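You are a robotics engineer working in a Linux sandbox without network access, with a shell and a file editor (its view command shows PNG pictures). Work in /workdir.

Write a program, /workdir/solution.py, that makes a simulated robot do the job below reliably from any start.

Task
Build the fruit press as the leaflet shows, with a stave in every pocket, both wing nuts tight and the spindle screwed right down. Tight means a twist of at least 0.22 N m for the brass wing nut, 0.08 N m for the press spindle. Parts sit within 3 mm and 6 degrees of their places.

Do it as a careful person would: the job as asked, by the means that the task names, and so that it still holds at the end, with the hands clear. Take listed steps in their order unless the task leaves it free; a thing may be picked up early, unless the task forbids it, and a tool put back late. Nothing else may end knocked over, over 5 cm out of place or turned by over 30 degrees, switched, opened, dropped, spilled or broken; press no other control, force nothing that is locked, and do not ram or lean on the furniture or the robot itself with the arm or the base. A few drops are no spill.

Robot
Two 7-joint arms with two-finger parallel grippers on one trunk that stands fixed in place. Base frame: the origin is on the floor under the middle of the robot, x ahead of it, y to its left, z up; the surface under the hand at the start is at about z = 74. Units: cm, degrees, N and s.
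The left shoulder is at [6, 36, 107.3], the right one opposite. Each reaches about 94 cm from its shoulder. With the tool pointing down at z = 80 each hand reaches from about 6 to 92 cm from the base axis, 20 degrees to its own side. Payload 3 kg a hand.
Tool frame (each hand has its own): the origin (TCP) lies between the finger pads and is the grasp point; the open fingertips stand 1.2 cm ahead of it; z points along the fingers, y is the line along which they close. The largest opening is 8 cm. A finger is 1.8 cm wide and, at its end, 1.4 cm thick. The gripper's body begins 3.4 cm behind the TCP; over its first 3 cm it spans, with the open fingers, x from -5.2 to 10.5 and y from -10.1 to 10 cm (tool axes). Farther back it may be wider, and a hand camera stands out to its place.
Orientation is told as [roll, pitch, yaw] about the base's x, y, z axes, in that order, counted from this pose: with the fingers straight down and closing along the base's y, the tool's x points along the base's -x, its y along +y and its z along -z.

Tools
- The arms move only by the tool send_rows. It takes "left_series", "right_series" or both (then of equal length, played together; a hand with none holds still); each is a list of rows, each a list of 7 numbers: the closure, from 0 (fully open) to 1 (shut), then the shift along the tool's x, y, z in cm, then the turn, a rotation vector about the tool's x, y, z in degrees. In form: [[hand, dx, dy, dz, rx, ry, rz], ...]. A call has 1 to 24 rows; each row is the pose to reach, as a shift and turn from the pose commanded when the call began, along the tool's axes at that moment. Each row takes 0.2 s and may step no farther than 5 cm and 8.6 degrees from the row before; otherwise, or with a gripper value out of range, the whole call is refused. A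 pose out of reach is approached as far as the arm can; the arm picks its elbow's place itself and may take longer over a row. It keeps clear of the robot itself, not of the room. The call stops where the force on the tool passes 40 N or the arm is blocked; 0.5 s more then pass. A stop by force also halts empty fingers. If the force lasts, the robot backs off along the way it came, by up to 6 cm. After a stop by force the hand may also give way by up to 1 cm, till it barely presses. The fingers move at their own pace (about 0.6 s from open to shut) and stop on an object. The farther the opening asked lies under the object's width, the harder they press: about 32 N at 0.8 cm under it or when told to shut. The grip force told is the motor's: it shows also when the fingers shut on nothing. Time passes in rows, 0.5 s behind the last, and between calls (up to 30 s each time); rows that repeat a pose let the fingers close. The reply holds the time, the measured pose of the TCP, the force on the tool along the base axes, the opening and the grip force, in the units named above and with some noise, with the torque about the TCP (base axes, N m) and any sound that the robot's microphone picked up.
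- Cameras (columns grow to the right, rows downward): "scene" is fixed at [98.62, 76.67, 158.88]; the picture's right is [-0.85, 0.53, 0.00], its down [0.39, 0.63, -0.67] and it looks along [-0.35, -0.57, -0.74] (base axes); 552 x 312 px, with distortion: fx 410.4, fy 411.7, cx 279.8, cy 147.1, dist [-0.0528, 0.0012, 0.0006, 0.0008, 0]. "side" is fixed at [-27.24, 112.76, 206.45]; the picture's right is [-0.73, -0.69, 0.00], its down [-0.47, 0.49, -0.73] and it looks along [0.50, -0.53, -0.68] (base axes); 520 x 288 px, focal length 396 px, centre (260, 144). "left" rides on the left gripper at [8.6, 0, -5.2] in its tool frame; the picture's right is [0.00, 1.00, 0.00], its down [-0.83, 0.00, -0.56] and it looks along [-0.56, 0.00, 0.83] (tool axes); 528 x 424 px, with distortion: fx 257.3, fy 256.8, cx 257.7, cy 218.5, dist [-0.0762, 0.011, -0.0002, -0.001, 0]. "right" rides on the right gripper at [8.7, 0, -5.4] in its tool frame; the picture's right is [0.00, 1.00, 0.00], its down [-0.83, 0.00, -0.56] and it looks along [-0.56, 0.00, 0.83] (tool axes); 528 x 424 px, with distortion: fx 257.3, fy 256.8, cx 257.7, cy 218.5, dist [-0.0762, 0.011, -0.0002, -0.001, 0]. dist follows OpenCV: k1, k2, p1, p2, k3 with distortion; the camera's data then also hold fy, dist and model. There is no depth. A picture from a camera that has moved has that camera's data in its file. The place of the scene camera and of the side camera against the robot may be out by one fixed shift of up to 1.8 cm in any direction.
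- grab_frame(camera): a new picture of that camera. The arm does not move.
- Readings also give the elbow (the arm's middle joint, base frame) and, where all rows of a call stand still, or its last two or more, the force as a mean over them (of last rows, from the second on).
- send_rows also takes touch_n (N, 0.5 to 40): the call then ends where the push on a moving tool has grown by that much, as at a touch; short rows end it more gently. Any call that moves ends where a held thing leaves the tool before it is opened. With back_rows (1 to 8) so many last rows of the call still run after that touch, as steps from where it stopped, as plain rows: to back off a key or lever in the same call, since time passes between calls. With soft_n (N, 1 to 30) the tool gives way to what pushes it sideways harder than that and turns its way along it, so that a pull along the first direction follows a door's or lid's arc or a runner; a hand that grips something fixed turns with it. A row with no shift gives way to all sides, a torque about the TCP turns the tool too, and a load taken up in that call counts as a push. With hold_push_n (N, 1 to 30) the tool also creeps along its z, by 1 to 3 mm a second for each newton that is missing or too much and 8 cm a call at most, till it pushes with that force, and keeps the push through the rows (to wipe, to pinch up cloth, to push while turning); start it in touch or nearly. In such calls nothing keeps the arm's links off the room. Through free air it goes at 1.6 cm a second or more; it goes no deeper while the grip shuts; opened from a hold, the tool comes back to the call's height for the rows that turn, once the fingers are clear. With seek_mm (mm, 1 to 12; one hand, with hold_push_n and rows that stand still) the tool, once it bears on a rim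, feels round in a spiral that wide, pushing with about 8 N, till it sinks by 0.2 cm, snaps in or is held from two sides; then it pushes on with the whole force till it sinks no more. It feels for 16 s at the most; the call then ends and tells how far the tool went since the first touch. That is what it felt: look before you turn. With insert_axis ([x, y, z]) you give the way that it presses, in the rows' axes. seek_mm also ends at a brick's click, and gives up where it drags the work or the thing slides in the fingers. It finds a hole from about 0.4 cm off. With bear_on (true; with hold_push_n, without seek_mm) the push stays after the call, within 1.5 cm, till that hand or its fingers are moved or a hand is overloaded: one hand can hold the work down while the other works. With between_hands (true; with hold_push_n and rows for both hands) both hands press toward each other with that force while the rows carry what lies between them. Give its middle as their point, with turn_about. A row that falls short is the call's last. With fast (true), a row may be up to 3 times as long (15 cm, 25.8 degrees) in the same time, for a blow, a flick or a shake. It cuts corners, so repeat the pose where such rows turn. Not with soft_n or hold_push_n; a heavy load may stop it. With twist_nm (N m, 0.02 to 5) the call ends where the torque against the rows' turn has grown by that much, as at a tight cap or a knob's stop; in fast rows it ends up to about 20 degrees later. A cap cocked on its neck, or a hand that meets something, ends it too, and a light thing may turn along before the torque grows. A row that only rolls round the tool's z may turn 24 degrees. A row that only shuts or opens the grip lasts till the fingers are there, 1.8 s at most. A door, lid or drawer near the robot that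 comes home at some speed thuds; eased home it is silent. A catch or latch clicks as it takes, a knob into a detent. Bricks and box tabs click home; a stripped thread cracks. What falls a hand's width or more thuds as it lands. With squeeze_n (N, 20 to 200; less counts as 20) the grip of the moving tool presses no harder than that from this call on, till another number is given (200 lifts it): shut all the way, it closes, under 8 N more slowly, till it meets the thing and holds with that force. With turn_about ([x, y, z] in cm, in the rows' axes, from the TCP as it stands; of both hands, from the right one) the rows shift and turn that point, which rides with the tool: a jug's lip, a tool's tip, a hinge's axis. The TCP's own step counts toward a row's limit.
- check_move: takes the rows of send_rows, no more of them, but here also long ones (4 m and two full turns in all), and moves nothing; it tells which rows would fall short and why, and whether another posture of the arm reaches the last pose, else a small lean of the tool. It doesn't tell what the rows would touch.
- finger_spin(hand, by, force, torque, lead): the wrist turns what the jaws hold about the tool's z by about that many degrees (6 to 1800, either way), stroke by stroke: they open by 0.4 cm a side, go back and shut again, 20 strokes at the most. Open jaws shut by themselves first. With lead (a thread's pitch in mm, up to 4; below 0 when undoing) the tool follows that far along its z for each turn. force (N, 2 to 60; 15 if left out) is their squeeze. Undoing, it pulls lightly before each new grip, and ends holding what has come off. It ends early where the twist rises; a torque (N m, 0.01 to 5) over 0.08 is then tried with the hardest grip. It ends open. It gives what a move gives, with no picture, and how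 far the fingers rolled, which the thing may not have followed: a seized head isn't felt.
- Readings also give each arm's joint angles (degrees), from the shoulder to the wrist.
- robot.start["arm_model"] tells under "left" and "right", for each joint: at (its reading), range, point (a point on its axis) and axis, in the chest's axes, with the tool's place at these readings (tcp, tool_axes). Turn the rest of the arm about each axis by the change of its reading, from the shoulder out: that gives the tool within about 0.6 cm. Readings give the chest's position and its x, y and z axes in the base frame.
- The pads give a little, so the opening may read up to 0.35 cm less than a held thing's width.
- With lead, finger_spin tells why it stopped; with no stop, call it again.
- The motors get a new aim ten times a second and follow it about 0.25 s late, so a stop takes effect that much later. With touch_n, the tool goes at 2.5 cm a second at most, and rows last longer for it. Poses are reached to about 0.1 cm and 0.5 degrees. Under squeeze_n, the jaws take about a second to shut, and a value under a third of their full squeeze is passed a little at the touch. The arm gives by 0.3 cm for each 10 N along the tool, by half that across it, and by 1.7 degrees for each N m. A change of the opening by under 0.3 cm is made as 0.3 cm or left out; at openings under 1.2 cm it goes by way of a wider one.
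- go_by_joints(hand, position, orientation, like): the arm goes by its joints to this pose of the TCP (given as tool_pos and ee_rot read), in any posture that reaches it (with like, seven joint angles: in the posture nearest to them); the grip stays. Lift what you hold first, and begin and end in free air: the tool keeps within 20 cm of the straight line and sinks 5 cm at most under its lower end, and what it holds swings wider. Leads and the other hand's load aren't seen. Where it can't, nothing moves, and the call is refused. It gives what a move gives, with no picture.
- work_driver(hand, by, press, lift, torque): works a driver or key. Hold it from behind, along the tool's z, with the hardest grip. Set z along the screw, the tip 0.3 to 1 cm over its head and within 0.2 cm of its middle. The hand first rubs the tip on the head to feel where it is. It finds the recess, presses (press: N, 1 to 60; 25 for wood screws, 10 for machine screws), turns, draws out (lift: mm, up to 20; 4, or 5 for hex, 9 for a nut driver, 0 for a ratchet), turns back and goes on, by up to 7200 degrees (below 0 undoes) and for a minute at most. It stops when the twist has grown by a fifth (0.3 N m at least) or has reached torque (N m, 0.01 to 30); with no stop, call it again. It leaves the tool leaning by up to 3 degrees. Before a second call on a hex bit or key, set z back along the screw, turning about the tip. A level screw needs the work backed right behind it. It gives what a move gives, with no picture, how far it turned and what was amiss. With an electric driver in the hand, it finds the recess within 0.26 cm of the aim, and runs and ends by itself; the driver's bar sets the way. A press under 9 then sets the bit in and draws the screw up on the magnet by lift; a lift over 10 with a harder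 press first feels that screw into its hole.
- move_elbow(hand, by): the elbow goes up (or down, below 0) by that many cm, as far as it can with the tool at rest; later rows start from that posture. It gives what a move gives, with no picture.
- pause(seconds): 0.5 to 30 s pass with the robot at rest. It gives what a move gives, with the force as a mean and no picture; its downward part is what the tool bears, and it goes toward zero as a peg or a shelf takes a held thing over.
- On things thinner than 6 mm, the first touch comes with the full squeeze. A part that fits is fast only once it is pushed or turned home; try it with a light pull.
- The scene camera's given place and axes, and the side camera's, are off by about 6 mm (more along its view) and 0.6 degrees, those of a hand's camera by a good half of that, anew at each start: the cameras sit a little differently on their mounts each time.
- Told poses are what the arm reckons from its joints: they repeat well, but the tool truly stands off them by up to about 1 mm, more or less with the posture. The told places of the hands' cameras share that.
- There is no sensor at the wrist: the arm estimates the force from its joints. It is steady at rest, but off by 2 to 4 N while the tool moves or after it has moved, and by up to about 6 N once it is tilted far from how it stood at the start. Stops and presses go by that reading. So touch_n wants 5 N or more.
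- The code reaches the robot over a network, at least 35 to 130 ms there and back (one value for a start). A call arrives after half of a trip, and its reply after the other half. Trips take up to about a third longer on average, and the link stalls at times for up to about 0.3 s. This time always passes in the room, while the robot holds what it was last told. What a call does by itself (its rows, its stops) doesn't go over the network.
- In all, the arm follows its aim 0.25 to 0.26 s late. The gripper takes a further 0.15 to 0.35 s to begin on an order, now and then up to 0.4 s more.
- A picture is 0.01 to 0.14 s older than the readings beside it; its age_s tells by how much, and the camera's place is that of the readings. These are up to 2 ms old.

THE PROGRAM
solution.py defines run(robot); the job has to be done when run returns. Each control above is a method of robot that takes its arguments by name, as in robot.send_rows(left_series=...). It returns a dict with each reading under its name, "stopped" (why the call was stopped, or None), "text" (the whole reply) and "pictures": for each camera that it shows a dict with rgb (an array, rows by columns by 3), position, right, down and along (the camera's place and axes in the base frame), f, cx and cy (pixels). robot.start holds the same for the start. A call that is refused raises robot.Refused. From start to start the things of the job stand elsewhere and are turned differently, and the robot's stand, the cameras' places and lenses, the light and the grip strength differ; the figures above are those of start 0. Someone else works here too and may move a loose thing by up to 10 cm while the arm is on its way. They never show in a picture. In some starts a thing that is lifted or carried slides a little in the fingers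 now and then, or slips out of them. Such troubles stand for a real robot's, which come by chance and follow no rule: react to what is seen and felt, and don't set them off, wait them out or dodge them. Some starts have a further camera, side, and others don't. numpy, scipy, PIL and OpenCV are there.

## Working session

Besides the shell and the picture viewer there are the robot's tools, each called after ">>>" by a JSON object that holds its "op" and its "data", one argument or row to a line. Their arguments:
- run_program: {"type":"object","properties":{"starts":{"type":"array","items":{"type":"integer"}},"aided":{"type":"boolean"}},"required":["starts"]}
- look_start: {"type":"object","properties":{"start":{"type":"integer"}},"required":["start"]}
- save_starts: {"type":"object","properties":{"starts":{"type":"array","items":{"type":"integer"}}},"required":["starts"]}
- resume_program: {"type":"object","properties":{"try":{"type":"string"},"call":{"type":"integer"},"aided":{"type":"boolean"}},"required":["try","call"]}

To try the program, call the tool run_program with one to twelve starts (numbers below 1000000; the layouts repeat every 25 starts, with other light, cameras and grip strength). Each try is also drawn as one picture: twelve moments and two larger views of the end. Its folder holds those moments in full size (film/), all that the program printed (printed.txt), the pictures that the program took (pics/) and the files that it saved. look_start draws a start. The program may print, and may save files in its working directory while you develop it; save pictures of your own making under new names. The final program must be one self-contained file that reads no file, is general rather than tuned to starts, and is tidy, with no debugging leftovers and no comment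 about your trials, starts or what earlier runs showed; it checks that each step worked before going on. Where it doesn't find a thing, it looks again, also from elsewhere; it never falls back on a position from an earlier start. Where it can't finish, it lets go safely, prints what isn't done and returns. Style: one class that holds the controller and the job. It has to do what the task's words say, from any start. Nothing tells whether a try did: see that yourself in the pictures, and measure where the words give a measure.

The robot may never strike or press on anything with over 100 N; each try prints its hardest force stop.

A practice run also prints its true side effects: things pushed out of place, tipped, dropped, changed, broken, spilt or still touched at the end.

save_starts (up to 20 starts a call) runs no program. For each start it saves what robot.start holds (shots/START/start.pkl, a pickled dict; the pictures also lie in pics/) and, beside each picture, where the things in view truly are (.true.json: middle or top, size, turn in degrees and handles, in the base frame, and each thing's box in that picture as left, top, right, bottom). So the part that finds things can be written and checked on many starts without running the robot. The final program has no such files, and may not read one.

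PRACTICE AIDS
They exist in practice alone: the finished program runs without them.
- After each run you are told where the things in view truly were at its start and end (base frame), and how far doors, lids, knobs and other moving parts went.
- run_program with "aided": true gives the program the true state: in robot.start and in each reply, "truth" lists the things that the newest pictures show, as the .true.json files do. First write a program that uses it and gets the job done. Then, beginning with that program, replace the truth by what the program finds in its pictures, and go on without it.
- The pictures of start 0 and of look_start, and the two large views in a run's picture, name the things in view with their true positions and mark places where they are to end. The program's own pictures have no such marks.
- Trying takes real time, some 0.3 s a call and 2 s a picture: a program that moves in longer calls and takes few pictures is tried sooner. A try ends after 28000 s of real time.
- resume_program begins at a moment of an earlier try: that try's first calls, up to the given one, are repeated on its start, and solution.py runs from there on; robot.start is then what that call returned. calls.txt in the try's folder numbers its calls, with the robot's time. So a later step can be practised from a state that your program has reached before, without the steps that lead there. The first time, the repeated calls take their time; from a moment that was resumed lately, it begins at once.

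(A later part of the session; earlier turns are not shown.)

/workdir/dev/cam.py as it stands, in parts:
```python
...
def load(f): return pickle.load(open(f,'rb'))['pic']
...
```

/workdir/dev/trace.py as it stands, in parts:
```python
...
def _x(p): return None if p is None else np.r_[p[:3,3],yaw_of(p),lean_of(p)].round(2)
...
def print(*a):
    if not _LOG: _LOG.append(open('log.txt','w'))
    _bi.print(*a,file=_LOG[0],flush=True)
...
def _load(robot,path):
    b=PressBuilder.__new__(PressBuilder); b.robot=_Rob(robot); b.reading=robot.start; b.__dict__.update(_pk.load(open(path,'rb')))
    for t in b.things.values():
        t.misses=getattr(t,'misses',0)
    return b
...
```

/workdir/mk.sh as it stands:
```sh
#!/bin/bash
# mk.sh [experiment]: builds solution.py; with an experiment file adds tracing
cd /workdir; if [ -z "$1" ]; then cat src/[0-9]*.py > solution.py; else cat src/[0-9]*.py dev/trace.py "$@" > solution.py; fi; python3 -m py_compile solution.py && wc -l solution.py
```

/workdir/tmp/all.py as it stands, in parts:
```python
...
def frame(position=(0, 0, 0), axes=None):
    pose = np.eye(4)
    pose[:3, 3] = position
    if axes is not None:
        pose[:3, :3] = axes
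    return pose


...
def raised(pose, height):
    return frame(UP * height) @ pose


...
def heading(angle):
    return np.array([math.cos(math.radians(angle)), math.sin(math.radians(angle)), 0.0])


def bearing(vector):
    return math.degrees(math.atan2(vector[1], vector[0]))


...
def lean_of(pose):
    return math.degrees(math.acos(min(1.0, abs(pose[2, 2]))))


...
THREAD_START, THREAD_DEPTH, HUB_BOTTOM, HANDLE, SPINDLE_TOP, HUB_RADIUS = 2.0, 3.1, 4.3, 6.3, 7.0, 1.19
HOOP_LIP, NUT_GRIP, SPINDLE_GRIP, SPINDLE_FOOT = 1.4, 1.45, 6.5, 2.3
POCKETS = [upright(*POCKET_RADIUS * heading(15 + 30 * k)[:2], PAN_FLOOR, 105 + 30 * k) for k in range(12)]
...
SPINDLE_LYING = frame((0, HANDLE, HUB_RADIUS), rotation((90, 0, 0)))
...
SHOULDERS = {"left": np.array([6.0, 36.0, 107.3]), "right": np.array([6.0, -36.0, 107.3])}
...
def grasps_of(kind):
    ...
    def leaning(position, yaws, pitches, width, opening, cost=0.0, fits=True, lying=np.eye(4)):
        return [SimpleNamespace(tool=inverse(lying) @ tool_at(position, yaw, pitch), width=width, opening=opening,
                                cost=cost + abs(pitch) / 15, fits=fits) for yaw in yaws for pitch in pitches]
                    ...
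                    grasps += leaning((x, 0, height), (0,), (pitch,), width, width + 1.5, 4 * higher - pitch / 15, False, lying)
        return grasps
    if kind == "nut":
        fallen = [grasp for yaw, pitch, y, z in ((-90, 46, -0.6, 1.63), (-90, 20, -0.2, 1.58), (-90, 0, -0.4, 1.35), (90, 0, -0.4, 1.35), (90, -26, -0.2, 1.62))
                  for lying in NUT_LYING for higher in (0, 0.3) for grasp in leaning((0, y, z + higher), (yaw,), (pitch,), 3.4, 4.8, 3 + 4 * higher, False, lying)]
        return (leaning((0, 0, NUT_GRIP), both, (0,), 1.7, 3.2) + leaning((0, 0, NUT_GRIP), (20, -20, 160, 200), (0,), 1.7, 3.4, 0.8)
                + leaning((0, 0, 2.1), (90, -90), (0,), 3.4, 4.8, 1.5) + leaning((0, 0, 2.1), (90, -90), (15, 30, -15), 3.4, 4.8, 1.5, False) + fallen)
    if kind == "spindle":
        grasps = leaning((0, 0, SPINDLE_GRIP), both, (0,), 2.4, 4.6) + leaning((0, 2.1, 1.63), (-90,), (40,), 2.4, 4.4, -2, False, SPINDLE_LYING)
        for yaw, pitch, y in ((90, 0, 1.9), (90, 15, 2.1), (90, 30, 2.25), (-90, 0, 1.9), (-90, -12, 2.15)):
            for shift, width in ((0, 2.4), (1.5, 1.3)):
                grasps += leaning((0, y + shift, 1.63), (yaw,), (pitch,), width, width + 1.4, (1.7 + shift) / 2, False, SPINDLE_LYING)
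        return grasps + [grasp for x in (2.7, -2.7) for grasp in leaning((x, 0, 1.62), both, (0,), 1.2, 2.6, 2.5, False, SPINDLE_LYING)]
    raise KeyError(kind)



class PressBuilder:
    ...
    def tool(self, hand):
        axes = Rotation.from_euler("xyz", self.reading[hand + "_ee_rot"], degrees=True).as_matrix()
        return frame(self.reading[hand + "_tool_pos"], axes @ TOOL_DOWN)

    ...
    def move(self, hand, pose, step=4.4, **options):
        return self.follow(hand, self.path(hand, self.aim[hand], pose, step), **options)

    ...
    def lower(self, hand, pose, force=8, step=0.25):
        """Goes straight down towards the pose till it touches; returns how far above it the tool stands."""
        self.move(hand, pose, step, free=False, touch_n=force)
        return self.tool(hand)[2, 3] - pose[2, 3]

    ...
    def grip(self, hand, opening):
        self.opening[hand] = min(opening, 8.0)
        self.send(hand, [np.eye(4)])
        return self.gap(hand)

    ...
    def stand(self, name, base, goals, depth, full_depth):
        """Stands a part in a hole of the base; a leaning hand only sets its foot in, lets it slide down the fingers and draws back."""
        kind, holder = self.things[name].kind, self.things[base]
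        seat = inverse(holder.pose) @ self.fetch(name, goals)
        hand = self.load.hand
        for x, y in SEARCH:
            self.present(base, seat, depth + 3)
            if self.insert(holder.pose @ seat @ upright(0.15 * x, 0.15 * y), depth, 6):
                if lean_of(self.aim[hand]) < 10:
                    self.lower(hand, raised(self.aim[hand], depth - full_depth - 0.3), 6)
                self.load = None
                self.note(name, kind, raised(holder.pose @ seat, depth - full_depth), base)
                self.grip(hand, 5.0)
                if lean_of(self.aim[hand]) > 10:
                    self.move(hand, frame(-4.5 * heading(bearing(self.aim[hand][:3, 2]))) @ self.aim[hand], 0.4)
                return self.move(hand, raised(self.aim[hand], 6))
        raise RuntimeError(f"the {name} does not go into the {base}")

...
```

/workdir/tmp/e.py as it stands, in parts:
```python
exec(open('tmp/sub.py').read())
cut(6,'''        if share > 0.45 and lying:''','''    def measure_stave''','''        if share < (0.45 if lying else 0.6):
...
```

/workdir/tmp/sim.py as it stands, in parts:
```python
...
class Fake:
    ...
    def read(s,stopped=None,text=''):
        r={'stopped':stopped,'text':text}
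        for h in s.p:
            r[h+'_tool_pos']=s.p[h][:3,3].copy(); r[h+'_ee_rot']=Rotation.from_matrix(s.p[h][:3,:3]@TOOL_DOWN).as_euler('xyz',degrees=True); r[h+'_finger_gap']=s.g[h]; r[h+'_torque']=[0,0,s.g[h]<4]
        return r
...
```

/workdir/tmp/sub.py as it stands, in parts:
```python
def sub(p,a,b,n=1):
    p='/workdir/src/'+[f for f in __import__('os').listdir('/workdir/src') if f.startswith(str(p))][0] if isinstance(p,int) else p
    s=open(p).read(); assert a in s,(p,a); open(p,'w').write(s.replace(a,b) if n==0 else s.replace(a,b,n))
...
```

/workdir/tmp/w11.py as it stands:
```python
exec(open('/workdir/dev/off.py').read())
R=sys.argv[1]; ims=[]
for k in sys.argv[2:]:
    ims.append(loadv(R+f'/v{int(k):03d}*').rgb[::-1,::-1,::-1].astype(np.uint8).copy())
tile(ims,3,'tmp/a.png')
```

View /workdir/tmp/a.png

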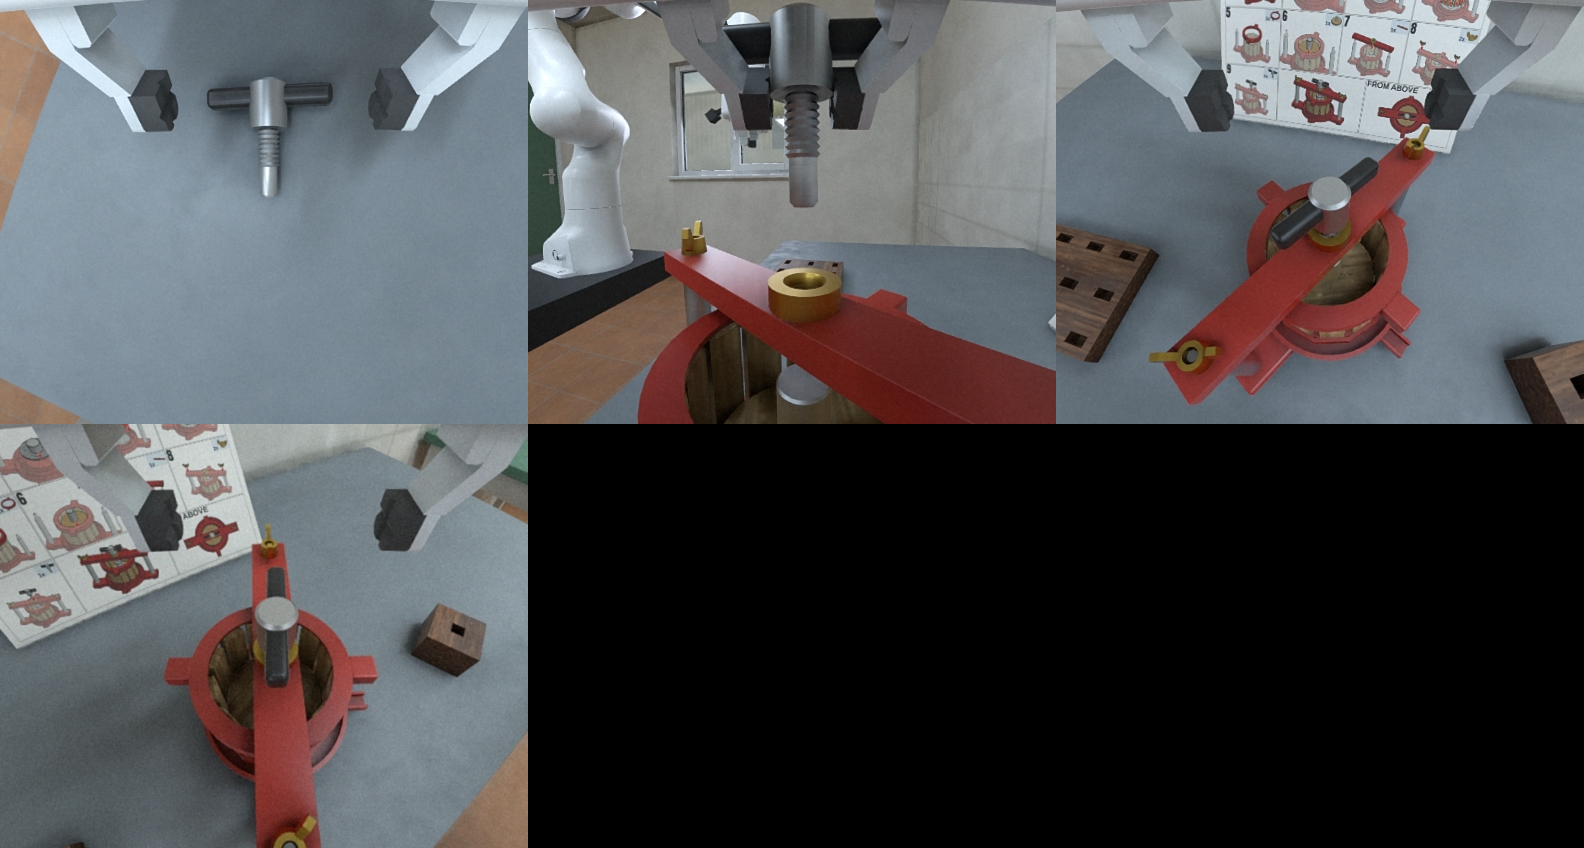

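```bash
cd /workdir; cat > tmp/q4.py <<'E'
import pickle,glob,re,sys,numpy as np
for d in sorted(g for p in sys.argv[1:] for g in glob.glob(f'runs/{p}_start*')):
    try: L=open(d+'/log.txt').read().split('\n')
    except: continue
    fs=sorted(glob.glob(d+'/v[0-9]*.pkl')); last={}; tilt=0
    for f in fs[-6:]:
        T=pickle.load(open(f,'rb'))['truth'] or []
        for t in T: last[t['name']]=t
        st=[t for t in T if t['name']=='beech stave']
        if len(st)>8: tilt=max(t['tilt'] for t in st)
    off=''
    if 'red hoop' in last and 'press pan' in last:
        p=last['press pan']; a=np.radians(p['yaw']-90); c=np.array(p['centre'][:2])-1.2*np.array([np.cos(a),np.sin(a)])
        off=f"hoop {np.linalg.norm(np.array(last['red hoop']['centre'][:2])-c):.2f} z {last['red hoop']['centre'][2]} yaw {(last['red hoop']['yaw']-p['yaw']+90)%180-90:.0f} plate {np.linalg.norm(np.array(last['pressure plate']['centre'][:2])-c):.2f} tilt {tilt}"
    step=''; S=[]; lean=''
    for i,l in enumerate(L):
        if l.startswith('====='): step=l[6:34]
        m=re.search(r'lower left.* [lr] \[(.*?)\] F',l)
        if m and 'spindle' in step and float(m.group(1).split()[-1])>45: lean=m.group(1)
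        if '!!' in l and 'force on the tool' in l: S.append(step.split(' c ')[0]+' '+re.search(r'row \d+',l).group(0)+' '+re.search(r'at \d+ N',l).group(0))
    py=last.get('press pan',{}).get('yaw')
    rel='' if not lean else f"rel {(float(lean.split()[3])-py+90)%180-90:.0f} z {lean.split()[2]}"
    print(d[5:],off,rel,S or '')
E
python3 tmp/q4.py 053 057 058 059 061
```

```text
053_start80 hoop 0.11 z 85.4 yaw 0 plate 0.08 tilt 0 rel -44 z 91.17 
053_start83 hoop 0.08 z 85.4 yaw 0 plate 0.08 tilt 0 rel -45 z 91.19 
053_start84 hoop 0.05 z 85.4 yaw 0 plate 0.15 tilt 0 rel -45 z 91.14 
053_start85 hoop 0.07 z 85.4 yaw 0 plate 0.07 tilt 0  
053_start86 hoop 0.02 z 85.4 yaw 0 plate 0.21 tilt 1 rel -45 z 91.28 ['prepare_pan () row 5 at 40 N']
053_start87 hoop 0.17 z 85.4 yaw -1 plate 0.17 tilt 180 rel 45 z 91.57 ['prepare_pan () row 6 at 40 N']
053_start88 hoop 0.14 z 85.4 yaw 0 plate 0.11 tilt 0 rel 44 z 91.28 
053_start89 hoop 0.11 z 85.4 yaw -1 plate 0.02 tilt 0 rel -44 z 91.2 
053_start90 hoop 0.16 z 85.4 yaw 0 plate 0.05 tilt 0 rel -47 z 91.16 
053_start91 hoop 0.04 z 85.4 yaw 0 plate 0.10 tilt 0  
053_start92 hoop 0.09 z 85.4 yaw 0 plate 0.06 tilt 0 rel -38 z 91.45 
053_start93 hoop 0.18 z 85.4 yaw 0 plate 0.08 tilt 0 rel 45 z 91.14 
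057_start100 hoop 0.15 z 85.4 yaw 0 plate 0.05 tilt 0 rel -59 z 91.29 
057_start101 hoop 0.15 z 85.4 yaw 0 plate 0.14 tilt 0 rel -48 z 91.23 
057_start102 hoop 0.06 z 85.5 yaw 0 plate 0.04 tilt 1 rel 45 z 91.25 
057_start103 hoop 0.09 z 85.4 yaw 0 plate 0.09 tilt 0 rel 60 z 91.21 
057_start83 hoop 0.18 z 85.4 yaw 1 plate 0.09 tilt 0 rel -45 z 91.15 
057_start85 hoop 0.15 z 85.5 yaw 1 plate 0.11 tilt 1 rel 45 z 91.25 
057_start94 hoop 0.19 z 85.5 yaw 0 plate 0.25 tilt 2 rel -47 z 91.16 
057_start95 hoop 0.12 z 85.4 yaw 0 plate 0.11 tilt 0 rel -26 z 91.17 
057_start96 hoop 0.11 z 85.4 yaw 0 plate 0.13 tilt 0 rel 45 z 91.24 
057_start97 hoop 0.15 z 85.4 yaw -1 plate 0.08 tilt 0 rel -45 z 91.19 ["fasten ('spindle',) row 1 at 40 N"]
057_start98 hoop 0.09 z 85.4 yaw 0 plate 0.09 tilt 0 rel -45 z 91.23 
057_start99 hoop 0.14 z 85.4 yaw 0 plate 0.17 tilt 0 rel 42 z 91.23 
058_start104 hoop 0.12 z 85.4 yaw 0 plate 0.04 tilt 0 rel 46 z 91.55 
058_start105 hoop 0.14 z 85.4 yaw 1 plate 0.11 tilt 0 rel 64 z 91.13 
058_start106 hoop 0.09 z 85.4 yaw 0 plate 0.10 tilt 0  
058_start107 hoop 0.17 z 85.5 yaw 0 plate 0.06 tilt 1 rel -47 z 91.18 
058_start108 hoop 0.07 z 85.4 yaw 0 plate 0.36 tilt 0 rel -46 z 91.18 ["fit_part ('beam',) row 18 at 40 N"]
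058_start109 hoop 0.05 z 85.4 yaw 0 plate 0.05 tilt 0 rel -61 z 91.2 
058_start110 hoop 0.36 z 85.5 yaw 3 plate 0.18 tilt 2 rel -45 z 91.2 
058_start111 hoop 0.11 z 85.4 yaw 0 plate 0.19 tilt 0 rel -44 z 91.16 
058_start112 hoop 0.08 z 85.4 yaw 0 plate 0.16 tilt 0 rel 45 z 91.16 
058_start113 hoop 0.25 z 85.5 yaw -1 plate 0.10 tilt 1 rel 59 z 91.2 ['prepare_pan () row 1 at 40 N']
058_start114 hoop 0.03 z 85.4 yaw 1 plate 0.07 tilt 0 rel -30 z 91.3 ['prepare_pan () row 1 at 42 N']
058_start115 hoop 0.05 z 85.4 yaw 0 plate 0.09 tilt 0 rel -45 z 91.22 
059_start116 hoop 0.04 z 85.4 yaw 0 plate 0.10 tilt 0  
059_start117 hoop 0.10 z 85.4 yaw 0 plate 0.01 tilt 0 rel -44 z 91.25 
059_start118 hoop 0.13 z 85.4 yaw 1 plate 0.22 tilt 0 rel 45 z 91.16 
059_start119 hoop 0.13 z 85.4 yaw -1 plate 0.13 tilt 0 rel -49 z 91.16 
059_start120 hoop 30.33 z 74.8 yaw -51 plate 36.60 tilt 0  
059_start121 hoop 0.07 z 85.4 yaw 1 plate 0.13 tilt 0 rel 60 z 91.25 
059_start122 hoop 0.03 z 85.4 yaw 0 plate 0.09 tilt 0 rel -27 z 91.21 
059_start123 hoop 0.11 z 85.4 yaw 0 plate 0.22 tilt 180 rel -45 z 91.22 
059_start124 hoop 0.10 z 85.4 yaw 1 plate 0.05 tilt 0 rel -29 z 91.14 
059_start125 hoop 0.05 z 85.4 yaw 2 plate 0.13 tilt 0 rel -58 z 91.54 
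059_start135 hoop 0.08 z 85.4 yaw 0 plate 0.08 tilt 0 rel 44 z 91.11 
059_start139 hoop 0.28 z 85.5 yaw -2 plate 0.03 tilt 1 rel -31 z 91.18 
061_start120 hoop 0.10 z 85.4 yaw 1 plate 0.17 tilt 0 rel -31 z 91.23 
061_start126 hoop 0.08 z 85.4 yaw 0 plate 0.12 tilt 0 rel -47 z 91.2 
061_start127 hoop 0.13 z 85.4 yaw 1 plate 0.10 tilt 0 rel -47 z 91.19 
061_start128 hoop 0.19 z 85.4 yaw 0 plate 0.02 tilt 0 rel 46 z 91.26 
061_start129 hoop 0.02 z 85.4 yaw 0 plate 0.12 tilt 0 rel 59 z 91.17 
061_start130 hoop 0.12 z 85.4 yaw 1 plate 0.09 tilt 1 rel 63 z 91.2 
061_start131 hoop 0.14 z 85.4 yaw 1 plate 0.12 tilt 0  
061_start132 hoop 0.08 z 85.4 yaw 0 plate 0.15 tilt 0 rel -45 z 91.24 ['prepare_pan () row 1 at 40 N']
061_start133 hoop 0.08 z 85.4 yaw 0 plate 0.09 tilt 0 rel -59 z 91.15 
061_start134 hoop 0.46 z 85.5 yaw -2 plate 0.16 tilt 3 rel -46 z 91.2 ["fit_part ('stave 10',) row 8 at 44 N", "fasten ('spindle',) row 1 at 40 N"]
061_start136 hoop 0.15 z 85.4 yaw 0 plate 0.09 tilt 0 rel -59 z 91.24 
061_start137 hoop 0.13 z 85.4 yaw 0 plate 0.09 tilt 0 rel -44 z 91.2 
```

```bash
cd /workdir; cat > tmp/q5.py <<'E'
import pickle,glob,re,sys,numpy as np
for d in sys.argv[1:]:
    d='runs/'+d; L=open(d+'/log.txt').read().split('\n')
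    steps=[(int(l.split(' v ')[1]),l[6:].split(' c ')[0]) for l in L if l.startswith('===== ')]
    print(d); prev=None; pan=None
    for f in sorted(glob.glob(d+'/v[0-9]*.pkl')):
        n=int(f.split('/v')[1][:3]); T=pickle.load(open(f,'rb'))['truth'] or []; D={t['name']:t for t in T}
        if 'press pan' not in D or 'red hoop' not in D or not 85<D['red hoop']['centre'][2]<86.5: continue
        p=D['press pan']; a=np.radians(p['yaw']-90); c=np.array(p['centre'][:2])-1.2*np.array([np.cos(a),np.sin(a)])
        R=np.array([[np.cos(a),np.sin(a)],[-np.sin(a),np.cos(a)]])
        h=D['red hoop']; pl=D.get('pressure plate'); st=[t['tilt'] for t in T if t['name']=='beech stave' and 0<t['tilt']<90]
        cur=np.r_[np.array(h['centre'][:2])-c, (np.array(pl['centre'][:2])-c) if pl and 82<pl['centre'][2]<83 else (0,0)]
        if prev is None or abs(cur-prev).max()>0.11:
            print('  v',n,[s for k,s in steps if k<n][-1],'hoop',cur[:2].round(2),h['centre'][2],(h['yaw']-p['yaw']+90)%180-90,'plate',cur[2:].round(2),'tilts',st,'pan',p['centre'][:2],p['yaw']); prev=cur
E
python3 tmp/q5.py 058_start110 059_start139 058_start113 057_start94 058_start108 057_start97 057_start102 059_start118; python3 - <<'E'
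import pickle,glob
T=pickle.load(open(sorted(glob.glob('/workdir/runs/061_start134/v*.pkl'))[-1],'rb'))['truth']
print([t for t in T if t['name'] in('press pan','red hoop')])
E
```

```text
runs/058_start110
  v 79 fit_part ('hoop',) hoop [-0.02 -0.04] 85.4 0.0 plate [0. 0.] tilts [1] pan [64.0, 3.2] -58.0
  v 92 fasten ('spindle',) hoop [-0.02 -0.04] 85.4 0.0 plate [-0.02 -0.14] tilts [] pan [63.9, 3.2] -58.0
  v 95 fasten ('spindle',) hoop [-0.02  0.36] 85.5 3.0 plate [0.08 0.06] tilts [2, 3, 2, 1, 1, 1, 1] pan [63.9, 3.1] -58.0
runs/059_start139
  v 84 fit_part ('hoop',) hoop [-0.03  0.08] 85.4 0.0 plate [0. 0.] tilts [] pan [64.1, 4.7] -59.0
  v 99 fasten ('spindle',) hoop [-0.03  0.28] 85.5 -2.0 plate [-0.03  0.08] tilts [1, 1, 1, 1, 1, 1] pan [64.2, 4.7] -59.0
runs/058_start113
  v 76 fit_part ('hoop',) hoop [ 0.01 -0.15] 85.4 0.0 plate [0. 0.] tilts [] pan [59.7, 1.4] 68.0
  v 88 fasten ('spindle',) hoop [ 0.11 -0.05] 85.4 0.0 plate [0.11 0.05] tilts [] pan [59.6, 1.4] 68.0
  v 92 fasten ('spindle',) hoop [ 0.01 -0.25] 85.5 -1.0 plate [-0.09  0.05] tilts [1, 1, 1] pan [59.7, 1.4] 68.0
runs/057_start94
  v 75 fit_part ('hoop',) hoop [-0.02 -0.06] 85.4 0.0 plate [0. 0.] tilts [] pan [63.7, 4.2] -37.0
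  v 90 fasten ('spindle',) hoop [ 0.18 -0.06] 85.5 0.0 plate [0.08 0.24] tilts [2, 1, 1, 1] pan [63.9, 4.1] -37.0
runs/058_start108
  v 76 fit_part ('hoop',) hoop [0.05 0.05] 85.4 1.0 plate [0. 0.] tilts [] pan [64.0, 9.7] -45.0
  v 79 fit_part ('plate',) hoop [0.05 0.05] 85.4 1.0 plate [-0.05  0.15] tilts [] pan [64.0, 9.7] -45.0
  v 100 withdraw () hoop [-0.05  0.05] 85.4 0.0 plate [0.05 0.35] tilts [] pan [64.0, 9.7] -45.0
runs/057_start97
  v 75 fit_part ('hoop',) hoop [0.11 0.1 ] 85.4 0.0 plate [0. 0.] tilts [] pan [58.1, 13.2] -48.0
  v 84 fasten ('second nut',) hoop [ 0.12 -0.02] 85.4 0.0 plate [-0.08  0.08] tilts [] pan [58.1, 13.2] -47.0
runs/057_start102
  v 80 fit_part ('hoop',) hoop [-0.06  0.  ] 85.4 0.0 plate [0. 0.] tilts [] pan [63.7, 9.1] 120.0
runs/059_start118
  v 75 fit_part ('hoop',) hoop [-0.01 -0.03] 85.4 0.0 plate [0. 0.] tilts [] pan [64.0, -1.3] 84.0
  v 95 fasten ('spindle',) hoop [-0.01 -0.03] 85.4 1.0 plate [-0.21  0.07] tilts [] pan [64.0, -1.3] 84.0
[{'name': 'press pan', 'centre': [61.9, -0.6, 81.7], 'size': [25.6, 17.6, 15.4], 'yaw': -32.0, 'tilt': 0, 'foot_top_z': [74.0, 89.4]}, {'name': 'red hoop', 'centre': [62.9, 0.7, 85.5], 'size': [12.8, 16.8, 1.7], 'yaw': 146.0, 'tilt': 0, 'foot_top_z': [84.6, 86.3]}]
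```

```bash
cd /workdir; cat > dev/x19.py <<'E'
def run(robot):
    try:
        b=_load(robot,'/workdir/runs/061_start134/state_fastensecondnut.pkl')
        b.aim={h:b.tool(h) for h in SHOULDERS}; b.opening['right']=0; b.load=None
        def show(tag,cam='right'):
            r=b.reading; _bi.print(tag,r['clock'],_x(b.tool('right')),r['right_contact_force'],r['right_torque'],r['right_finger_gap'],[l[:160] for l in r['text'].split('\n') if not l.startswith(('left_','right_','clock','chest'))])
            o=b.robot.grab_frame(camera=cam)
            _bi.print('    ',[(t['name'][-6:],t['centre'],t['yaw'],t['tilt']) for t in o.get('truth') or [] if t['name']!='beech stave' and 'drain' not in t['name']])
        show('start')
        b.grip('right',5.0); show('open')
        b.move('right', frame(-4.5 * heading(bearing(b.aim['right'][:3, 2]))) @ b.aim['right'], 0.4); show('back')
    except Exception: _bi.print(_tb.format_exc())
E
./mk.sh dev/x19.py
```

```text
2003 solution.py
```

>>> {"op": "resume_program", "data": {
  "try": "061_start134",
  "call": 875,
  "aided": true
}}

```text
start 134: the program ran to its end; ended at 1479 s after 5 calls; force stops 1, the hardest at 44 N; side effects: none; picture: runs/062_start134/film.png
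truly, at the start (base frame, cm): press pan middle [61.9, -0.6, 81.7], turned -33.0 degrees; drain plate middle [78.7, 22.9, 75.3], turned -98.0 degrees; beech stave middle [51.0, 41.9, 79.0], turned -91.0 degrees; beech stave middle [50.9, 36.5, 79.0], turned -91.0 degrees; beech stave middle [50.8, 31.1, 79.0], turned -91.0 degrees; beech stave middle [50.7, 25.7, 79.0], turned -91.0 degrees; beech stave middle [56.0, 41.8, 79.0], turned -91.0 degrees; beech stave middle [55.9, 36.4, 79.0], turned -91.0 degrees; beech stave middle [55.8, 31.0, 79.0], turned -91.0 degrees; beech stave middle [55.7, 25.6, 79.0], turned -91.0 degrees; beech stave middle [61.0, 41.8, 79.0], turned -91.0 degrees; beech stave middle [60.9, 36.4, 79.0], turned -91.0 degrees; beech stave middle [60.8, 31.0, 79.0], turned -91.0 degrees; beech stave middle [60.7, 25.6, 79.0], turned -91.0 degrees; red hoop middle [76.4, -27.6, 74.8], turned -127.0 degrees; pressure plate middle [80.2, 39.3, 76.7], turned 139.0 degrees
truly, at the end (base frame, cm): press pan middle [61.9, -0.6, 81.7], turned -33.0 degrees; drain plate middle [62.5, 0.4, 78.3], turned -101.0 degrees; beech stave middle [63.6, -4.7, 81.5], turned 12.0 degrees; beech stave middle [60.9, -4.5, 81.5], turned -18.0 degrees; beech stave middle [66.0, -3.4, 81.5], turned -138.0 degrees; beech stave middle [58.6, -3.1, 81.5], turned -48.0 degrees; beech stave middle [57.4, -0.7, 81.5], turned -78.0 degrees; beech stave middle [57.5, 2.1, 81.5], turned -107.0 degrees; beech stave middle [59.0, 4.3, 81.5], turned -138.0 degrees; beech stave middle [61.4, 5.5, 81.5], turned -168.0 degrees; beech stave middle [64.1, 5.4, 81.5], turned -18.0 degrees; beech stave middle [66.4, 3.9, 81.5], turned -48.0 degrees; beech stave middle [67.6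, 1.6, 81.5], turned -78.0 degrees; beech stave middle [67.5, -1.2, 81.5], turned -108.0 degrees; red hoop middle [62.6, 0.4, 85.4], turned 147.0 degrees; pressure plate middle [62.4, 0.4, 82.3], turned 107.0 degrees
start 1474.0 [  62.54    0.09   91.19 -258.4    50.31] [1.5, -1.2, -1.5] [-0.05, 0.1, 0.36] 2.31 ["right joints allow a turn about the tool's z of: [240.0, -90.0]", 'stops so far: 1, the hardest at 44 N']
     [('ss pan', [61.9, -0.6, 81.7], -33.0, 0), ('d hoop', [62.6, 0.4, 85.4], 147.0, 0), (' plate', [62.4, 0.4, 82.3], 107.0, 0)]
open 1475.5 [  62.55    0.07   91.19 -258.4    50.31] [1.9, -1.1, 0.0] [-0.02, 0.12, 0.37] 5.01 ["right joints allow a turn about the tool's z of: [240.0, -90.0]", 'stops so far: 1, the hardest at 44 N']
     [('ss pan', [61.9, -0.6, 81.7], -33.0, 0), ('d hoop', [62.6, 0.4, 85.4], 147.0, 0), (' plate', [62.4, 0.4, 82.3], 107.0, 0)]
back 1478.7 [  63.51   -4.31   91.19 -258.5    50.31] [2.6, 0.4, 0.7] [-0.06, 0.29, 0.48] 5.01 ["right joints allow a turn about the tool's z of: [240.0, -80.0]", 'stops so far: 1, the hardest at 44 N']
     [('ss pan', [61.9, -0.6, 81.7], -33.0, 0), ('d hoop', [62.6, 0.4, 85.4], 147.0, 0), (' plate', [62.4, 0.4, 82.3], 107.0, 0)]
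```

```bash
cd /workdir; ls runs/062_start134/pics; python3 - <<'E'
import cv2,glob,numpy as np
fs=sorted(glob.glob('runs/062_start134/pics/*right.png'))[-3:]
print(fs); cv2.imwrite('tmp/a.png',np.hstack([cv2.resize(cv2.imread(f)[::-1,::-1][0:300,100:440],None,fx=1.7,fy=1.7,interpolation=cv2.INTER_CUBIC) for f in fs]))
E
```

```text
937_right.json
937_right.png
939_right.json
939_right.png
941_right.json
941_right.png
['runs/062_start134/pics/937_right.png', 'runs/062_start134/pics/939_right.png', 'runs/062_start134/pics/941_right.png']
```

View /workdir/tmp/a.png

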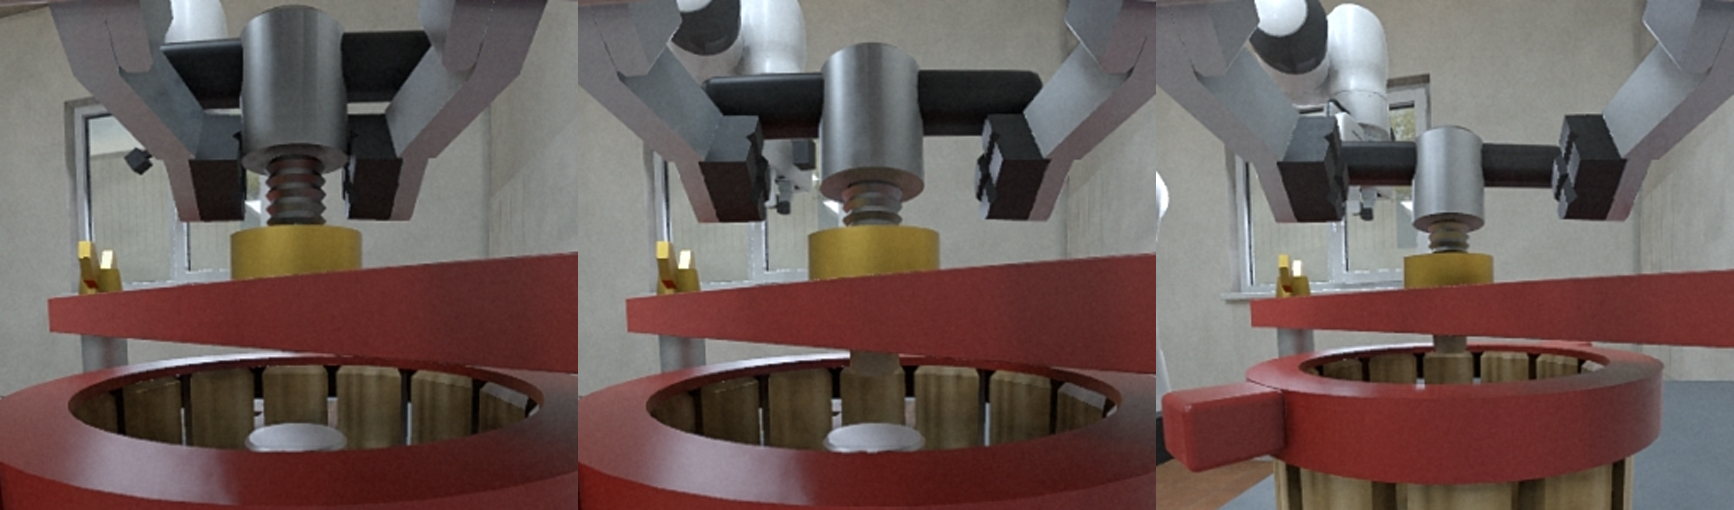

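```bash
cd /workdir; python3 - <<'E'
exec(open('tmp/sub.py').read())
sub(4,'leaning((0, 2.1, 1.63), (-90,), (40,), 2.4, 4.4, -2, False, SPINDLE_LYING)','leaning((0, 1.65, 2.17), (-90,), (40,), 2.4, 4.4, -2, False, SPINDLE_LYING)')
sub(2,'SPINDLE_FOOT = 1.4, 1.45, 6.5, 2.3','SPINDLE_FOOT = 1.4, 1.45, 6.5, 2.7')
sub(8,'''"""Stands a part in a hole of the base; a leaning hand only sets its foot in, lets it slide down the fingers and draws back."""''','''"""Stands a part in a hole of the base, lowering it till it bears; a leaning hand draws back before it rises."""''')
sub(8,'''                if lean_of(self.aim[hand]) < 10:
                    self.lower(hand, raised(self.aim[hand], depth - full_depth - 0.3), 6)
''','''                self.lower(hand, raised(self.aim[hand], depth - full_depth - 0.1), 6, 0.1)
''')
E
sed -n '200,330p' src/6_eyes.py; grep -n "def fit" -A62 src/3_vision.py | head -110; grep -n "def finger_boxes" -A8 src/*.py
```

```text
    def empty_pockets(self):
        filled = [thing.pose for thing in self.riders("pan") if thing.kind == "stave"]
        return [k for k in range(12) if all(apart(self.things["pan"].pose @ POCKETS[k], pose) > 1 for pose in filled)]

    def fit_pan(self, views, mount_spread=None):
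        """Measures the pan where it was last seen, and an uncalibrated camera's mount with it; tells whether it is there."""
        pan, spread, empty = self.things["pan"].pose, (1, 1, 0, 0, 0, 4), self.empty_pockets()
        cover = self.cover(pan, "pan")
        if not mount_spread and not views[0].lens.calibrated:
            mount_spread = (0.3, 0.3, 0.7, 0.3, 0.3, 0.3)

        def shape(eye):
            sharp = [(pan_edges(empty), "R"), (post_edges(eye, not self.fitted("beam")), "any")]
            return sharp if len(empty) > 6 else sharp + edges_of("pan", eye)

        def fine(pose, _, mount):
            return fit(views, shape, pose, spread, (3, 2.5, 2, 1.5), cover=cover, mount_spread=mount_spread, mount=mount)

        pose, share, mount = fine(pan, 0, None)
        if share < 0.85 or mount_spread:
            rough = [fit(views, shape_of("pan"), pan, spread, (16, 11, 7, 4, 3), cover=cover, mount_spread=loose) for loose in {None, mount_spread}]
            pose, share, mount = best_fit([(pose, share, mount)] + [fine(*start) for start in rough])
        there = share > (0.58 if self.riders("pan") and apart(pose, pan) < 0.3 else 0.72)
        if there:
            self.shift("pan", pose)
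            if mount_spread:
                views[0].lens.mount = mount
        return there

    def calibrate(self, hand):
        """Finds how the hand's camera sits on its mount, from pictures of the pan taken all round."""
        middle, way = transform(self.things["pan"].pose, UP * PAN_RIM), np.sign(WRIST_MIDDLE[hand])
        views = [self.look_at(hand, middle, distance, way * turn, aside, pitches)
                 for turn, distance, aside, pitches in ((-85, 24, 0, (12, 0)), (0, 23, 10, (0, -10, -20)), (0, 27, -10, (0, -10, -20)),
                                                        (85, 24, 0, (12, 0)), (170, 23, 9, (15, 25)), (170, 26, -9, (25, 15)))]
        views = [view for view in views if view]
        if len(views) < 3 or not self.fit_pan(views, (0.5, 0.5, 0.7, 0.5, 0.5, 0.5)):
            self.lose("pan", "the pan is not where it was seen")
        self.lens[hand].calibrated = True

    def measure(self, name, views):
        """Measures a thing on the table where it was last seen; tells whether it is there."""
        thing = self.things[name]
        if thing.kind == "pan":
            return self.fit_pan(views)
        if thing.kind == "spindle":
            return self.measure_spindle(views)
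        if thing.kind == "stave":
            return self.measure_stave(name, views)
        staves = [inverse(thing.pose) @ stave.pose for stave in self.riders(name)]
        shape = functools.partial(rack_edges, staves=staves) if name == "rack" else shape_of(thing.kind)
        turn = 0 if thing.kind in ("drain", "plate") else 8
        cover = self.cover(thing.pose, name)
        pose, share, _ = best_fit(fit(views, shape, thing.pose, (1, 1, 0, 0, 0, turn), (26, 18, 12, 8, 5, 3, 2, 1.5)[first:], cover=cover)
                                  for first in (4, 2, 0))
        if share > 0.45:
            self.shift(name, pose)
        return share > 0.45 or thing.kind == "nut" and self.measure_fallen_nut(name, views)

    def measure_fallen_nut(self, name, views):
        thing = self.things[name]
        cover = self.cover(thing.pose, name)
        pose, share, _ = best_fit(fit(views, shape_of("nut"), upright(*thing.pose[:2, 3], TABLE, yaw) @ lying, (1, 1, 0.05, 8, 8, 20),
                                      (12, 8, 5, 3, 2, 1.5), cover=cover) for lying in NUT_LYING for yaw in range(0, 360, 30))
        if share > 0.82:
            thing.pose = resting("nut", pose)
        return share > 0.82

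    def confirm(self, name, view):
        if not self.measure(name, [view]):
            self.lose(name, f"the {name} is not where it was seen")

    def measure_spindle(self, views):
        """The spindle either stands or lies on its hub, with either end of its handle down and its tip pointing either way."""
        thing = self.things["spindle"]
        lying, cover = lean_of(thing.pose) > 45, self.cover(thing.pose, "spindle")
        hub = upright(z=HANDLE - 1)
        spread = (0.6, 0.02, 0.6, 0.3, 6, 3) if lying else (0.6, 0.6, 0.05, 0, 0, 10)
        shape, ways = shape_of("spindle", inverse(hub)), [thing.pose @ hub] + [thing.pose @ hub @ frame(0.7 * UP, rotation((0, 180, 0)))] * lying
        pose, share, _ = best_fit(fit(views, shape, way @ upright(yaw=roll), spread, reaches, way[:3, :3], cover) for way in ways
                                  for roll in ((-9, 0, 9) if lying else range(-28, 29, 14))
                                  for reaches in ((5, 4, 3, 2), (12, 8, 5, 3, 2), (24, 17, 12, 8, 5, 3, 2)))
        if share < 0.6 or lying and colour_share(views, "handle", pose @ inverse(hub), cover) < 0.2:
            return False
        thing.pose = upright(*transform(pose, UP)[:2], TABLE, bearing(pose[:3, 2]) + 90) @ SPINDLE_LYING if lying else pose @ inverse(hub)
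        return True

    def measure_stave(self, name, views):
        """A stave outside the rack may lie any way: several pictures tell how, and a single one only checks it."""
        thing, middle = self.things[name], upright(z=STAVE / 2)
        shape, cover, pose = shape_of("stave", inverse(middle)), self.cover(thing.pose, name), thing.pose @ middle
        choices = [thing.pose]
        if len(views) > 1:
            for steps in ([upright(yaw=roll) for roll in range(0, 180, 30)], [upright(z=shift) for shift in (0, -1.6, 1.6)]):
                pose = best_fit(fit(views, shape, pose @ step, (1, 1, 1, 10, 10, 30), (12, 8, 5, 3, 2), (pose @ step)[:3, :3], cover) for step in steps)[0]
            pose = max((pose @ inverse(middle) @ flip for flip in STAVE_FLIPS), key=lambda flipped: flipped[2, 2])
            level = [resting("stave", pose), resting("stave", pose @ upright(yaw=90)), upright(*pose[:2, 3], TABLE, yaw_of(pose))]
            level += [raised(rest, RACK_TOP) for rest in level]
            choices = [rest for rest in level if abs(transform(rest - pose, [0 * UP, STAVE * UP])).max() < 0.7] or [pose]
        pose, share, _ = best_fit(fit(views, shape, choice @ middle, (0.3, 0.3, 0, 0, 0, 3), (6, 4, 3, 2), cover=cover) for choice in choices)
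        if share < 0.5 or colour_share(views, "stave", pose @ inverse(middle), cover) < 0.45:
            return False
        thing.pose = pose @ inverse(middle)
        return True

    def measure_load(self, view):
        """Measures how the part sits in the fingers, where it may have slid or swung; tells whether it was seen."""
        load, axes = self.load, view.tool[:3, :3]
        kind, hold = self.things[load.name].kind, load.hold
        if kind == "stave" and load.grasp.fits:
            pose = fit([view], shape_of("stave tip", hold), view.tool, (0.4, 0, 0.05, 0, 3, 0), (16, 8, 4, 2), axes)[0]
            pose, share, _ = fit([view], shape_of("held stave", hold), pose, (0.05, 0.08, 0.03, 0.5, 0.3, 0.7), (4, 3, 2), axes)
        else:
            play, turn = (0.03, 5 if load.grasp.fits else 0.7) if kind in THREADS else (0.15, 0.7)
            shape = shape_of(kind, hold)
            steady = best_fit(fit([view], shape, view.tool @ upright(yaw=yaw), (play, 0.05, 0.08, 0.2, 0.4, turn), (7, 5, 3, 2), axes)
                              for yaw in (0, turn, -turn))
            slid = best_fit(fit([view], shape, raised(view.tool, -drop), (0.3, 0.08, 0.3, 0.5, 3, turn), (18, 13, 9, 7, 5, 3, 2)[first:], axes)
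                            for drop in (0, 0.5, 1.0) for first in (0, 3))
            way = np.linalg.norm(transform(slid[0] - view.tool, hold[:3, 3]))
            pose, share, _ = slid if slid[1] > steady[1] + 0.08 + 0.06 * way else steady
        if share > 0.45:
            load.hold = inverse(view.tool) @ pose @ hold
        return share > 0.45
210:def fit(views, shape, pose, spread, reaches=(4, 3, 2, 1.5), axes=np.eye(3), cover=None, mount_spread=None, mount=None):
211-    """Fits a pose to the edges in the views; returns it, the share of its edges that were found, and the mount.
212-
213-    shape(eye) gives the edges, spread how far each of the six freedoms (along the axes) is likely to be off,
214-    cover the points of things that may hide it. With mount_spread the camera's mount is fitted as well,
215-    beginning from the one given or from the one known.
216-    """
217-    sigma = np.r_[spread, [] if mount_spread is None else mount_spread]
218-    free = np.flatnonzero(sigma)
219-    state = np.r_[np.zeros(6), [] if mount_spread is None else views[0].lens.mount if mount is None else mount]
220-    depths = [None if cover is None else depth_map(view, cover) for view in views]
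221-
222-    def mount_of(values):
223-        return None if mount_spread is None else values[6:]
224-
225-    def misses(values):
226-        moved = nudged(pose, values, axes)
227-        return np.concatenate([((project(view, transform(moved, points), mount_of(values)) - pixels) * normals).sum(1)
228-                               for view, points, pixels, normals in found])
229-
230-    for reach in reaches:
231-        now, found, expected = nudged(pose, state, axes), [], 0
232-        for view, depth in zip(views, depths):
233-            eye = camera_pose(view, mount_of(state))[:3, 3]
234-            for local, name in shape(transform(inverse(now), eye)):
235-                edges = placed(now, local)
236-                shown = in_sight(view, project(view, edges[:, :3], mount_of(state)))
237-                if depth is not None:
238-                    shown &= np.linalg.norm(edges[:, :3] - view.told[:3, 3], axis=1) < depth[patches(view, edges[:, :3])] + 1.8
239-                if shown.any():
240-                    pixels, normals, good = find_edges(view, edges[shown], name, reach, mount_of(state))
241-                    found.append((view, local[shown][good, :3], pixels[good], normals[good]))
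242-                    expected += shown.sum()
243-        if sum(len(points) for _, points, _, _ in found) < 8:
244-            return pose, 0.0, mount_of(state)
245-        for _ in range(3):
246-            miss = misses(state)
247-            slopes = np.stack([(misses(state + 1e-4 * np.eye(len(state))[k]) - miss) / 1e-4 for k in free], 1)
248-            weight, stiffness = 1 / (1 + (4 * miss / reach) ** 2), (0.35 / sigma[free]) ** 2
249-            state[free] -= np.linalg.solve(slopes.T @ (slopes * weight[:, None]) + np.diag(stiffness),
250-                                           slopes.T @ (miss * weight) + stiffness * state[free])
251-    return nudged(pose, state, axes), float((abs(misses(state)) < 0.6 * reaches[-1]).sum() / expected), mount_of(state)
252-
253-
254-def best_fit(fits):
255-    return max(fits, key=lambda result: result[1])
256-
257-
258-def colour_share(views, kind, pose, cover):
259-    """How much of a part's colour the pictures show where it would be seen at a pose."""
260-    points, values = transform(pose, SOLIDS[kind][::3]), []
261-    for view in views:
262-        pixels = project(view, points)
263-        shown = in_sight(view, pixels) & unobstructed(view, points, cover, 0.5)
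264-        values += list(sample(colour_class(view, COLOURS[kind]), pixels[None])[0][shown])
265-    return np.mean(values) if len(values) > 20 else 0.0
266-
267-
268-def table_front(views):
269-    """The x of the table's near edge, before which the tiled floor shows."""
270-    xs = np.arange(25, 75, CELL)
271-    floor = np.median(plan_view(views, xs, np.arange(-35, 35, 1.0), 0, "warm"), axis=1) > 0.4
272-    return xs[np.cumsum(np.where(floor, 1.0, -1.0) * (np.cumsum(floor) > 0)).argmax()]
src/3_vision.py:9:def finger_boxes(gap):
src/3_vision.py-10-    """The fingers in the tool frame, as pairs of corners; the one at -y is the mirror image."""
src/3_vision.py-11-    return [((-0.9, gap / 2, back), (0.9, gap / 2 + thickness, ahead))
src/3_vision.py-12-            for back, ahead, thickness in ((-0.8, 1.2, 1.5), (-2.1, -0.8, 2.2), (-3.4, -2.1, 2.9))]
src/3_vision.py-13-
src/3_vision.py-14-
src/3_vision.py-15-def make_view(picture, lens, tool, gap):
src/3_vision.py-16-    """A hand camera's picture; the lens holds what has been learnt about that camera."""
src/3_vision.py-17-    u, _, vt = np.linalg.svd(np.array([picture["right"], picture["down"], picture["along"]], float).T)
```

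```bash
cd /workdir; python3 tmp/w11.py runs/061_start134 61 62 63 66 72 80; grep -n "" runs/061_start134/log.txt | sed -n '360,396p' | grep -v "fit share" | cut -c1-200
```

```text
360:    lower left 1.37 err [0.01 0.03] [ 0.01 -0.01  0.04] c431 t672.7 l [  61.49   -4.66   86.94 -202.54    7.21] F[-1.4, 0.5, 0.3] M[-0.02, 0.04, 0.12] gap 0.83 stop
363:    hold [-1.36 -0.03  8.74] [-10.35  -1.04 175.06]
365:    pan True [  62.59    0.48   74.   -213.07    0.  ]
366:    lower left 1.34 err [-0.    0.01] [0.17 0.13 0.1 ] c438 t683.7 l [  61.03   -4.52   86.88 -202.63    6.61] F[-1.0, -2.3, 0.8] M[0.42, 0.01, 0.05] gap 0.83 stop
369:    hold [-1.39 -0.04  8.73] [-10.44  -1.24 174.98]
371:    pan True [  62.57    0.48   74.   -213.08    0.  ]
372:    lower left 1.35 err [-0.02 -0.04] [0.09 0.13 0.16] c445 t694.2 l [  61.33   -4.42   86.88 -202.66    6.72] F[0.0, -0.8, 0.4] M[0.09, 0.09, -0.02] gap 0.83 stop
375:    hold [-1.36 -0.02  8.75] [-10.31  -1.24 174.8 ]
377:    pan True [  62.58    0.48   74.   -213.08    0.  ]
378:    lower left 1.42 err [0.07 0.03] [-0.04  0.09 -0.06] c453 t705.6 l [  61.27   -4.78   86.97 -203.07    6.73] F[-1.1, -1.6, 1.7] M[0.16, 0.04, -0.02] gap 0.83 stop
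379:Trouble: the stave 10 does not go in.
380:    lower left 1.94 err [-0.05 -0.06] [-0.19 -0.15 -0.2 ] c457 t714.8 l [ 50.73  31.47  84.49 -95.88   6.64] F[-0.6, -3.0, 0.3] M[0.23, -0.06, -0.06] gap 0.83 stop
382:    shown_at stave 10 0.00 colour 0.03
384:    shown_at stave 10 0.00 colour 0.01
386:    shown_at stave 10 0.00 colour 0.02
388:    shown_at stave 10 0.00 colour 0.27
390:    shown_at stave 10 0.00 colour 0.11
392:    shown_at stave 10 0.00 colour 0.00
394:    shown_at stave 10 0.00 colour 0.01
396:    shown_at stave 10 0.00 colour 0.14
```

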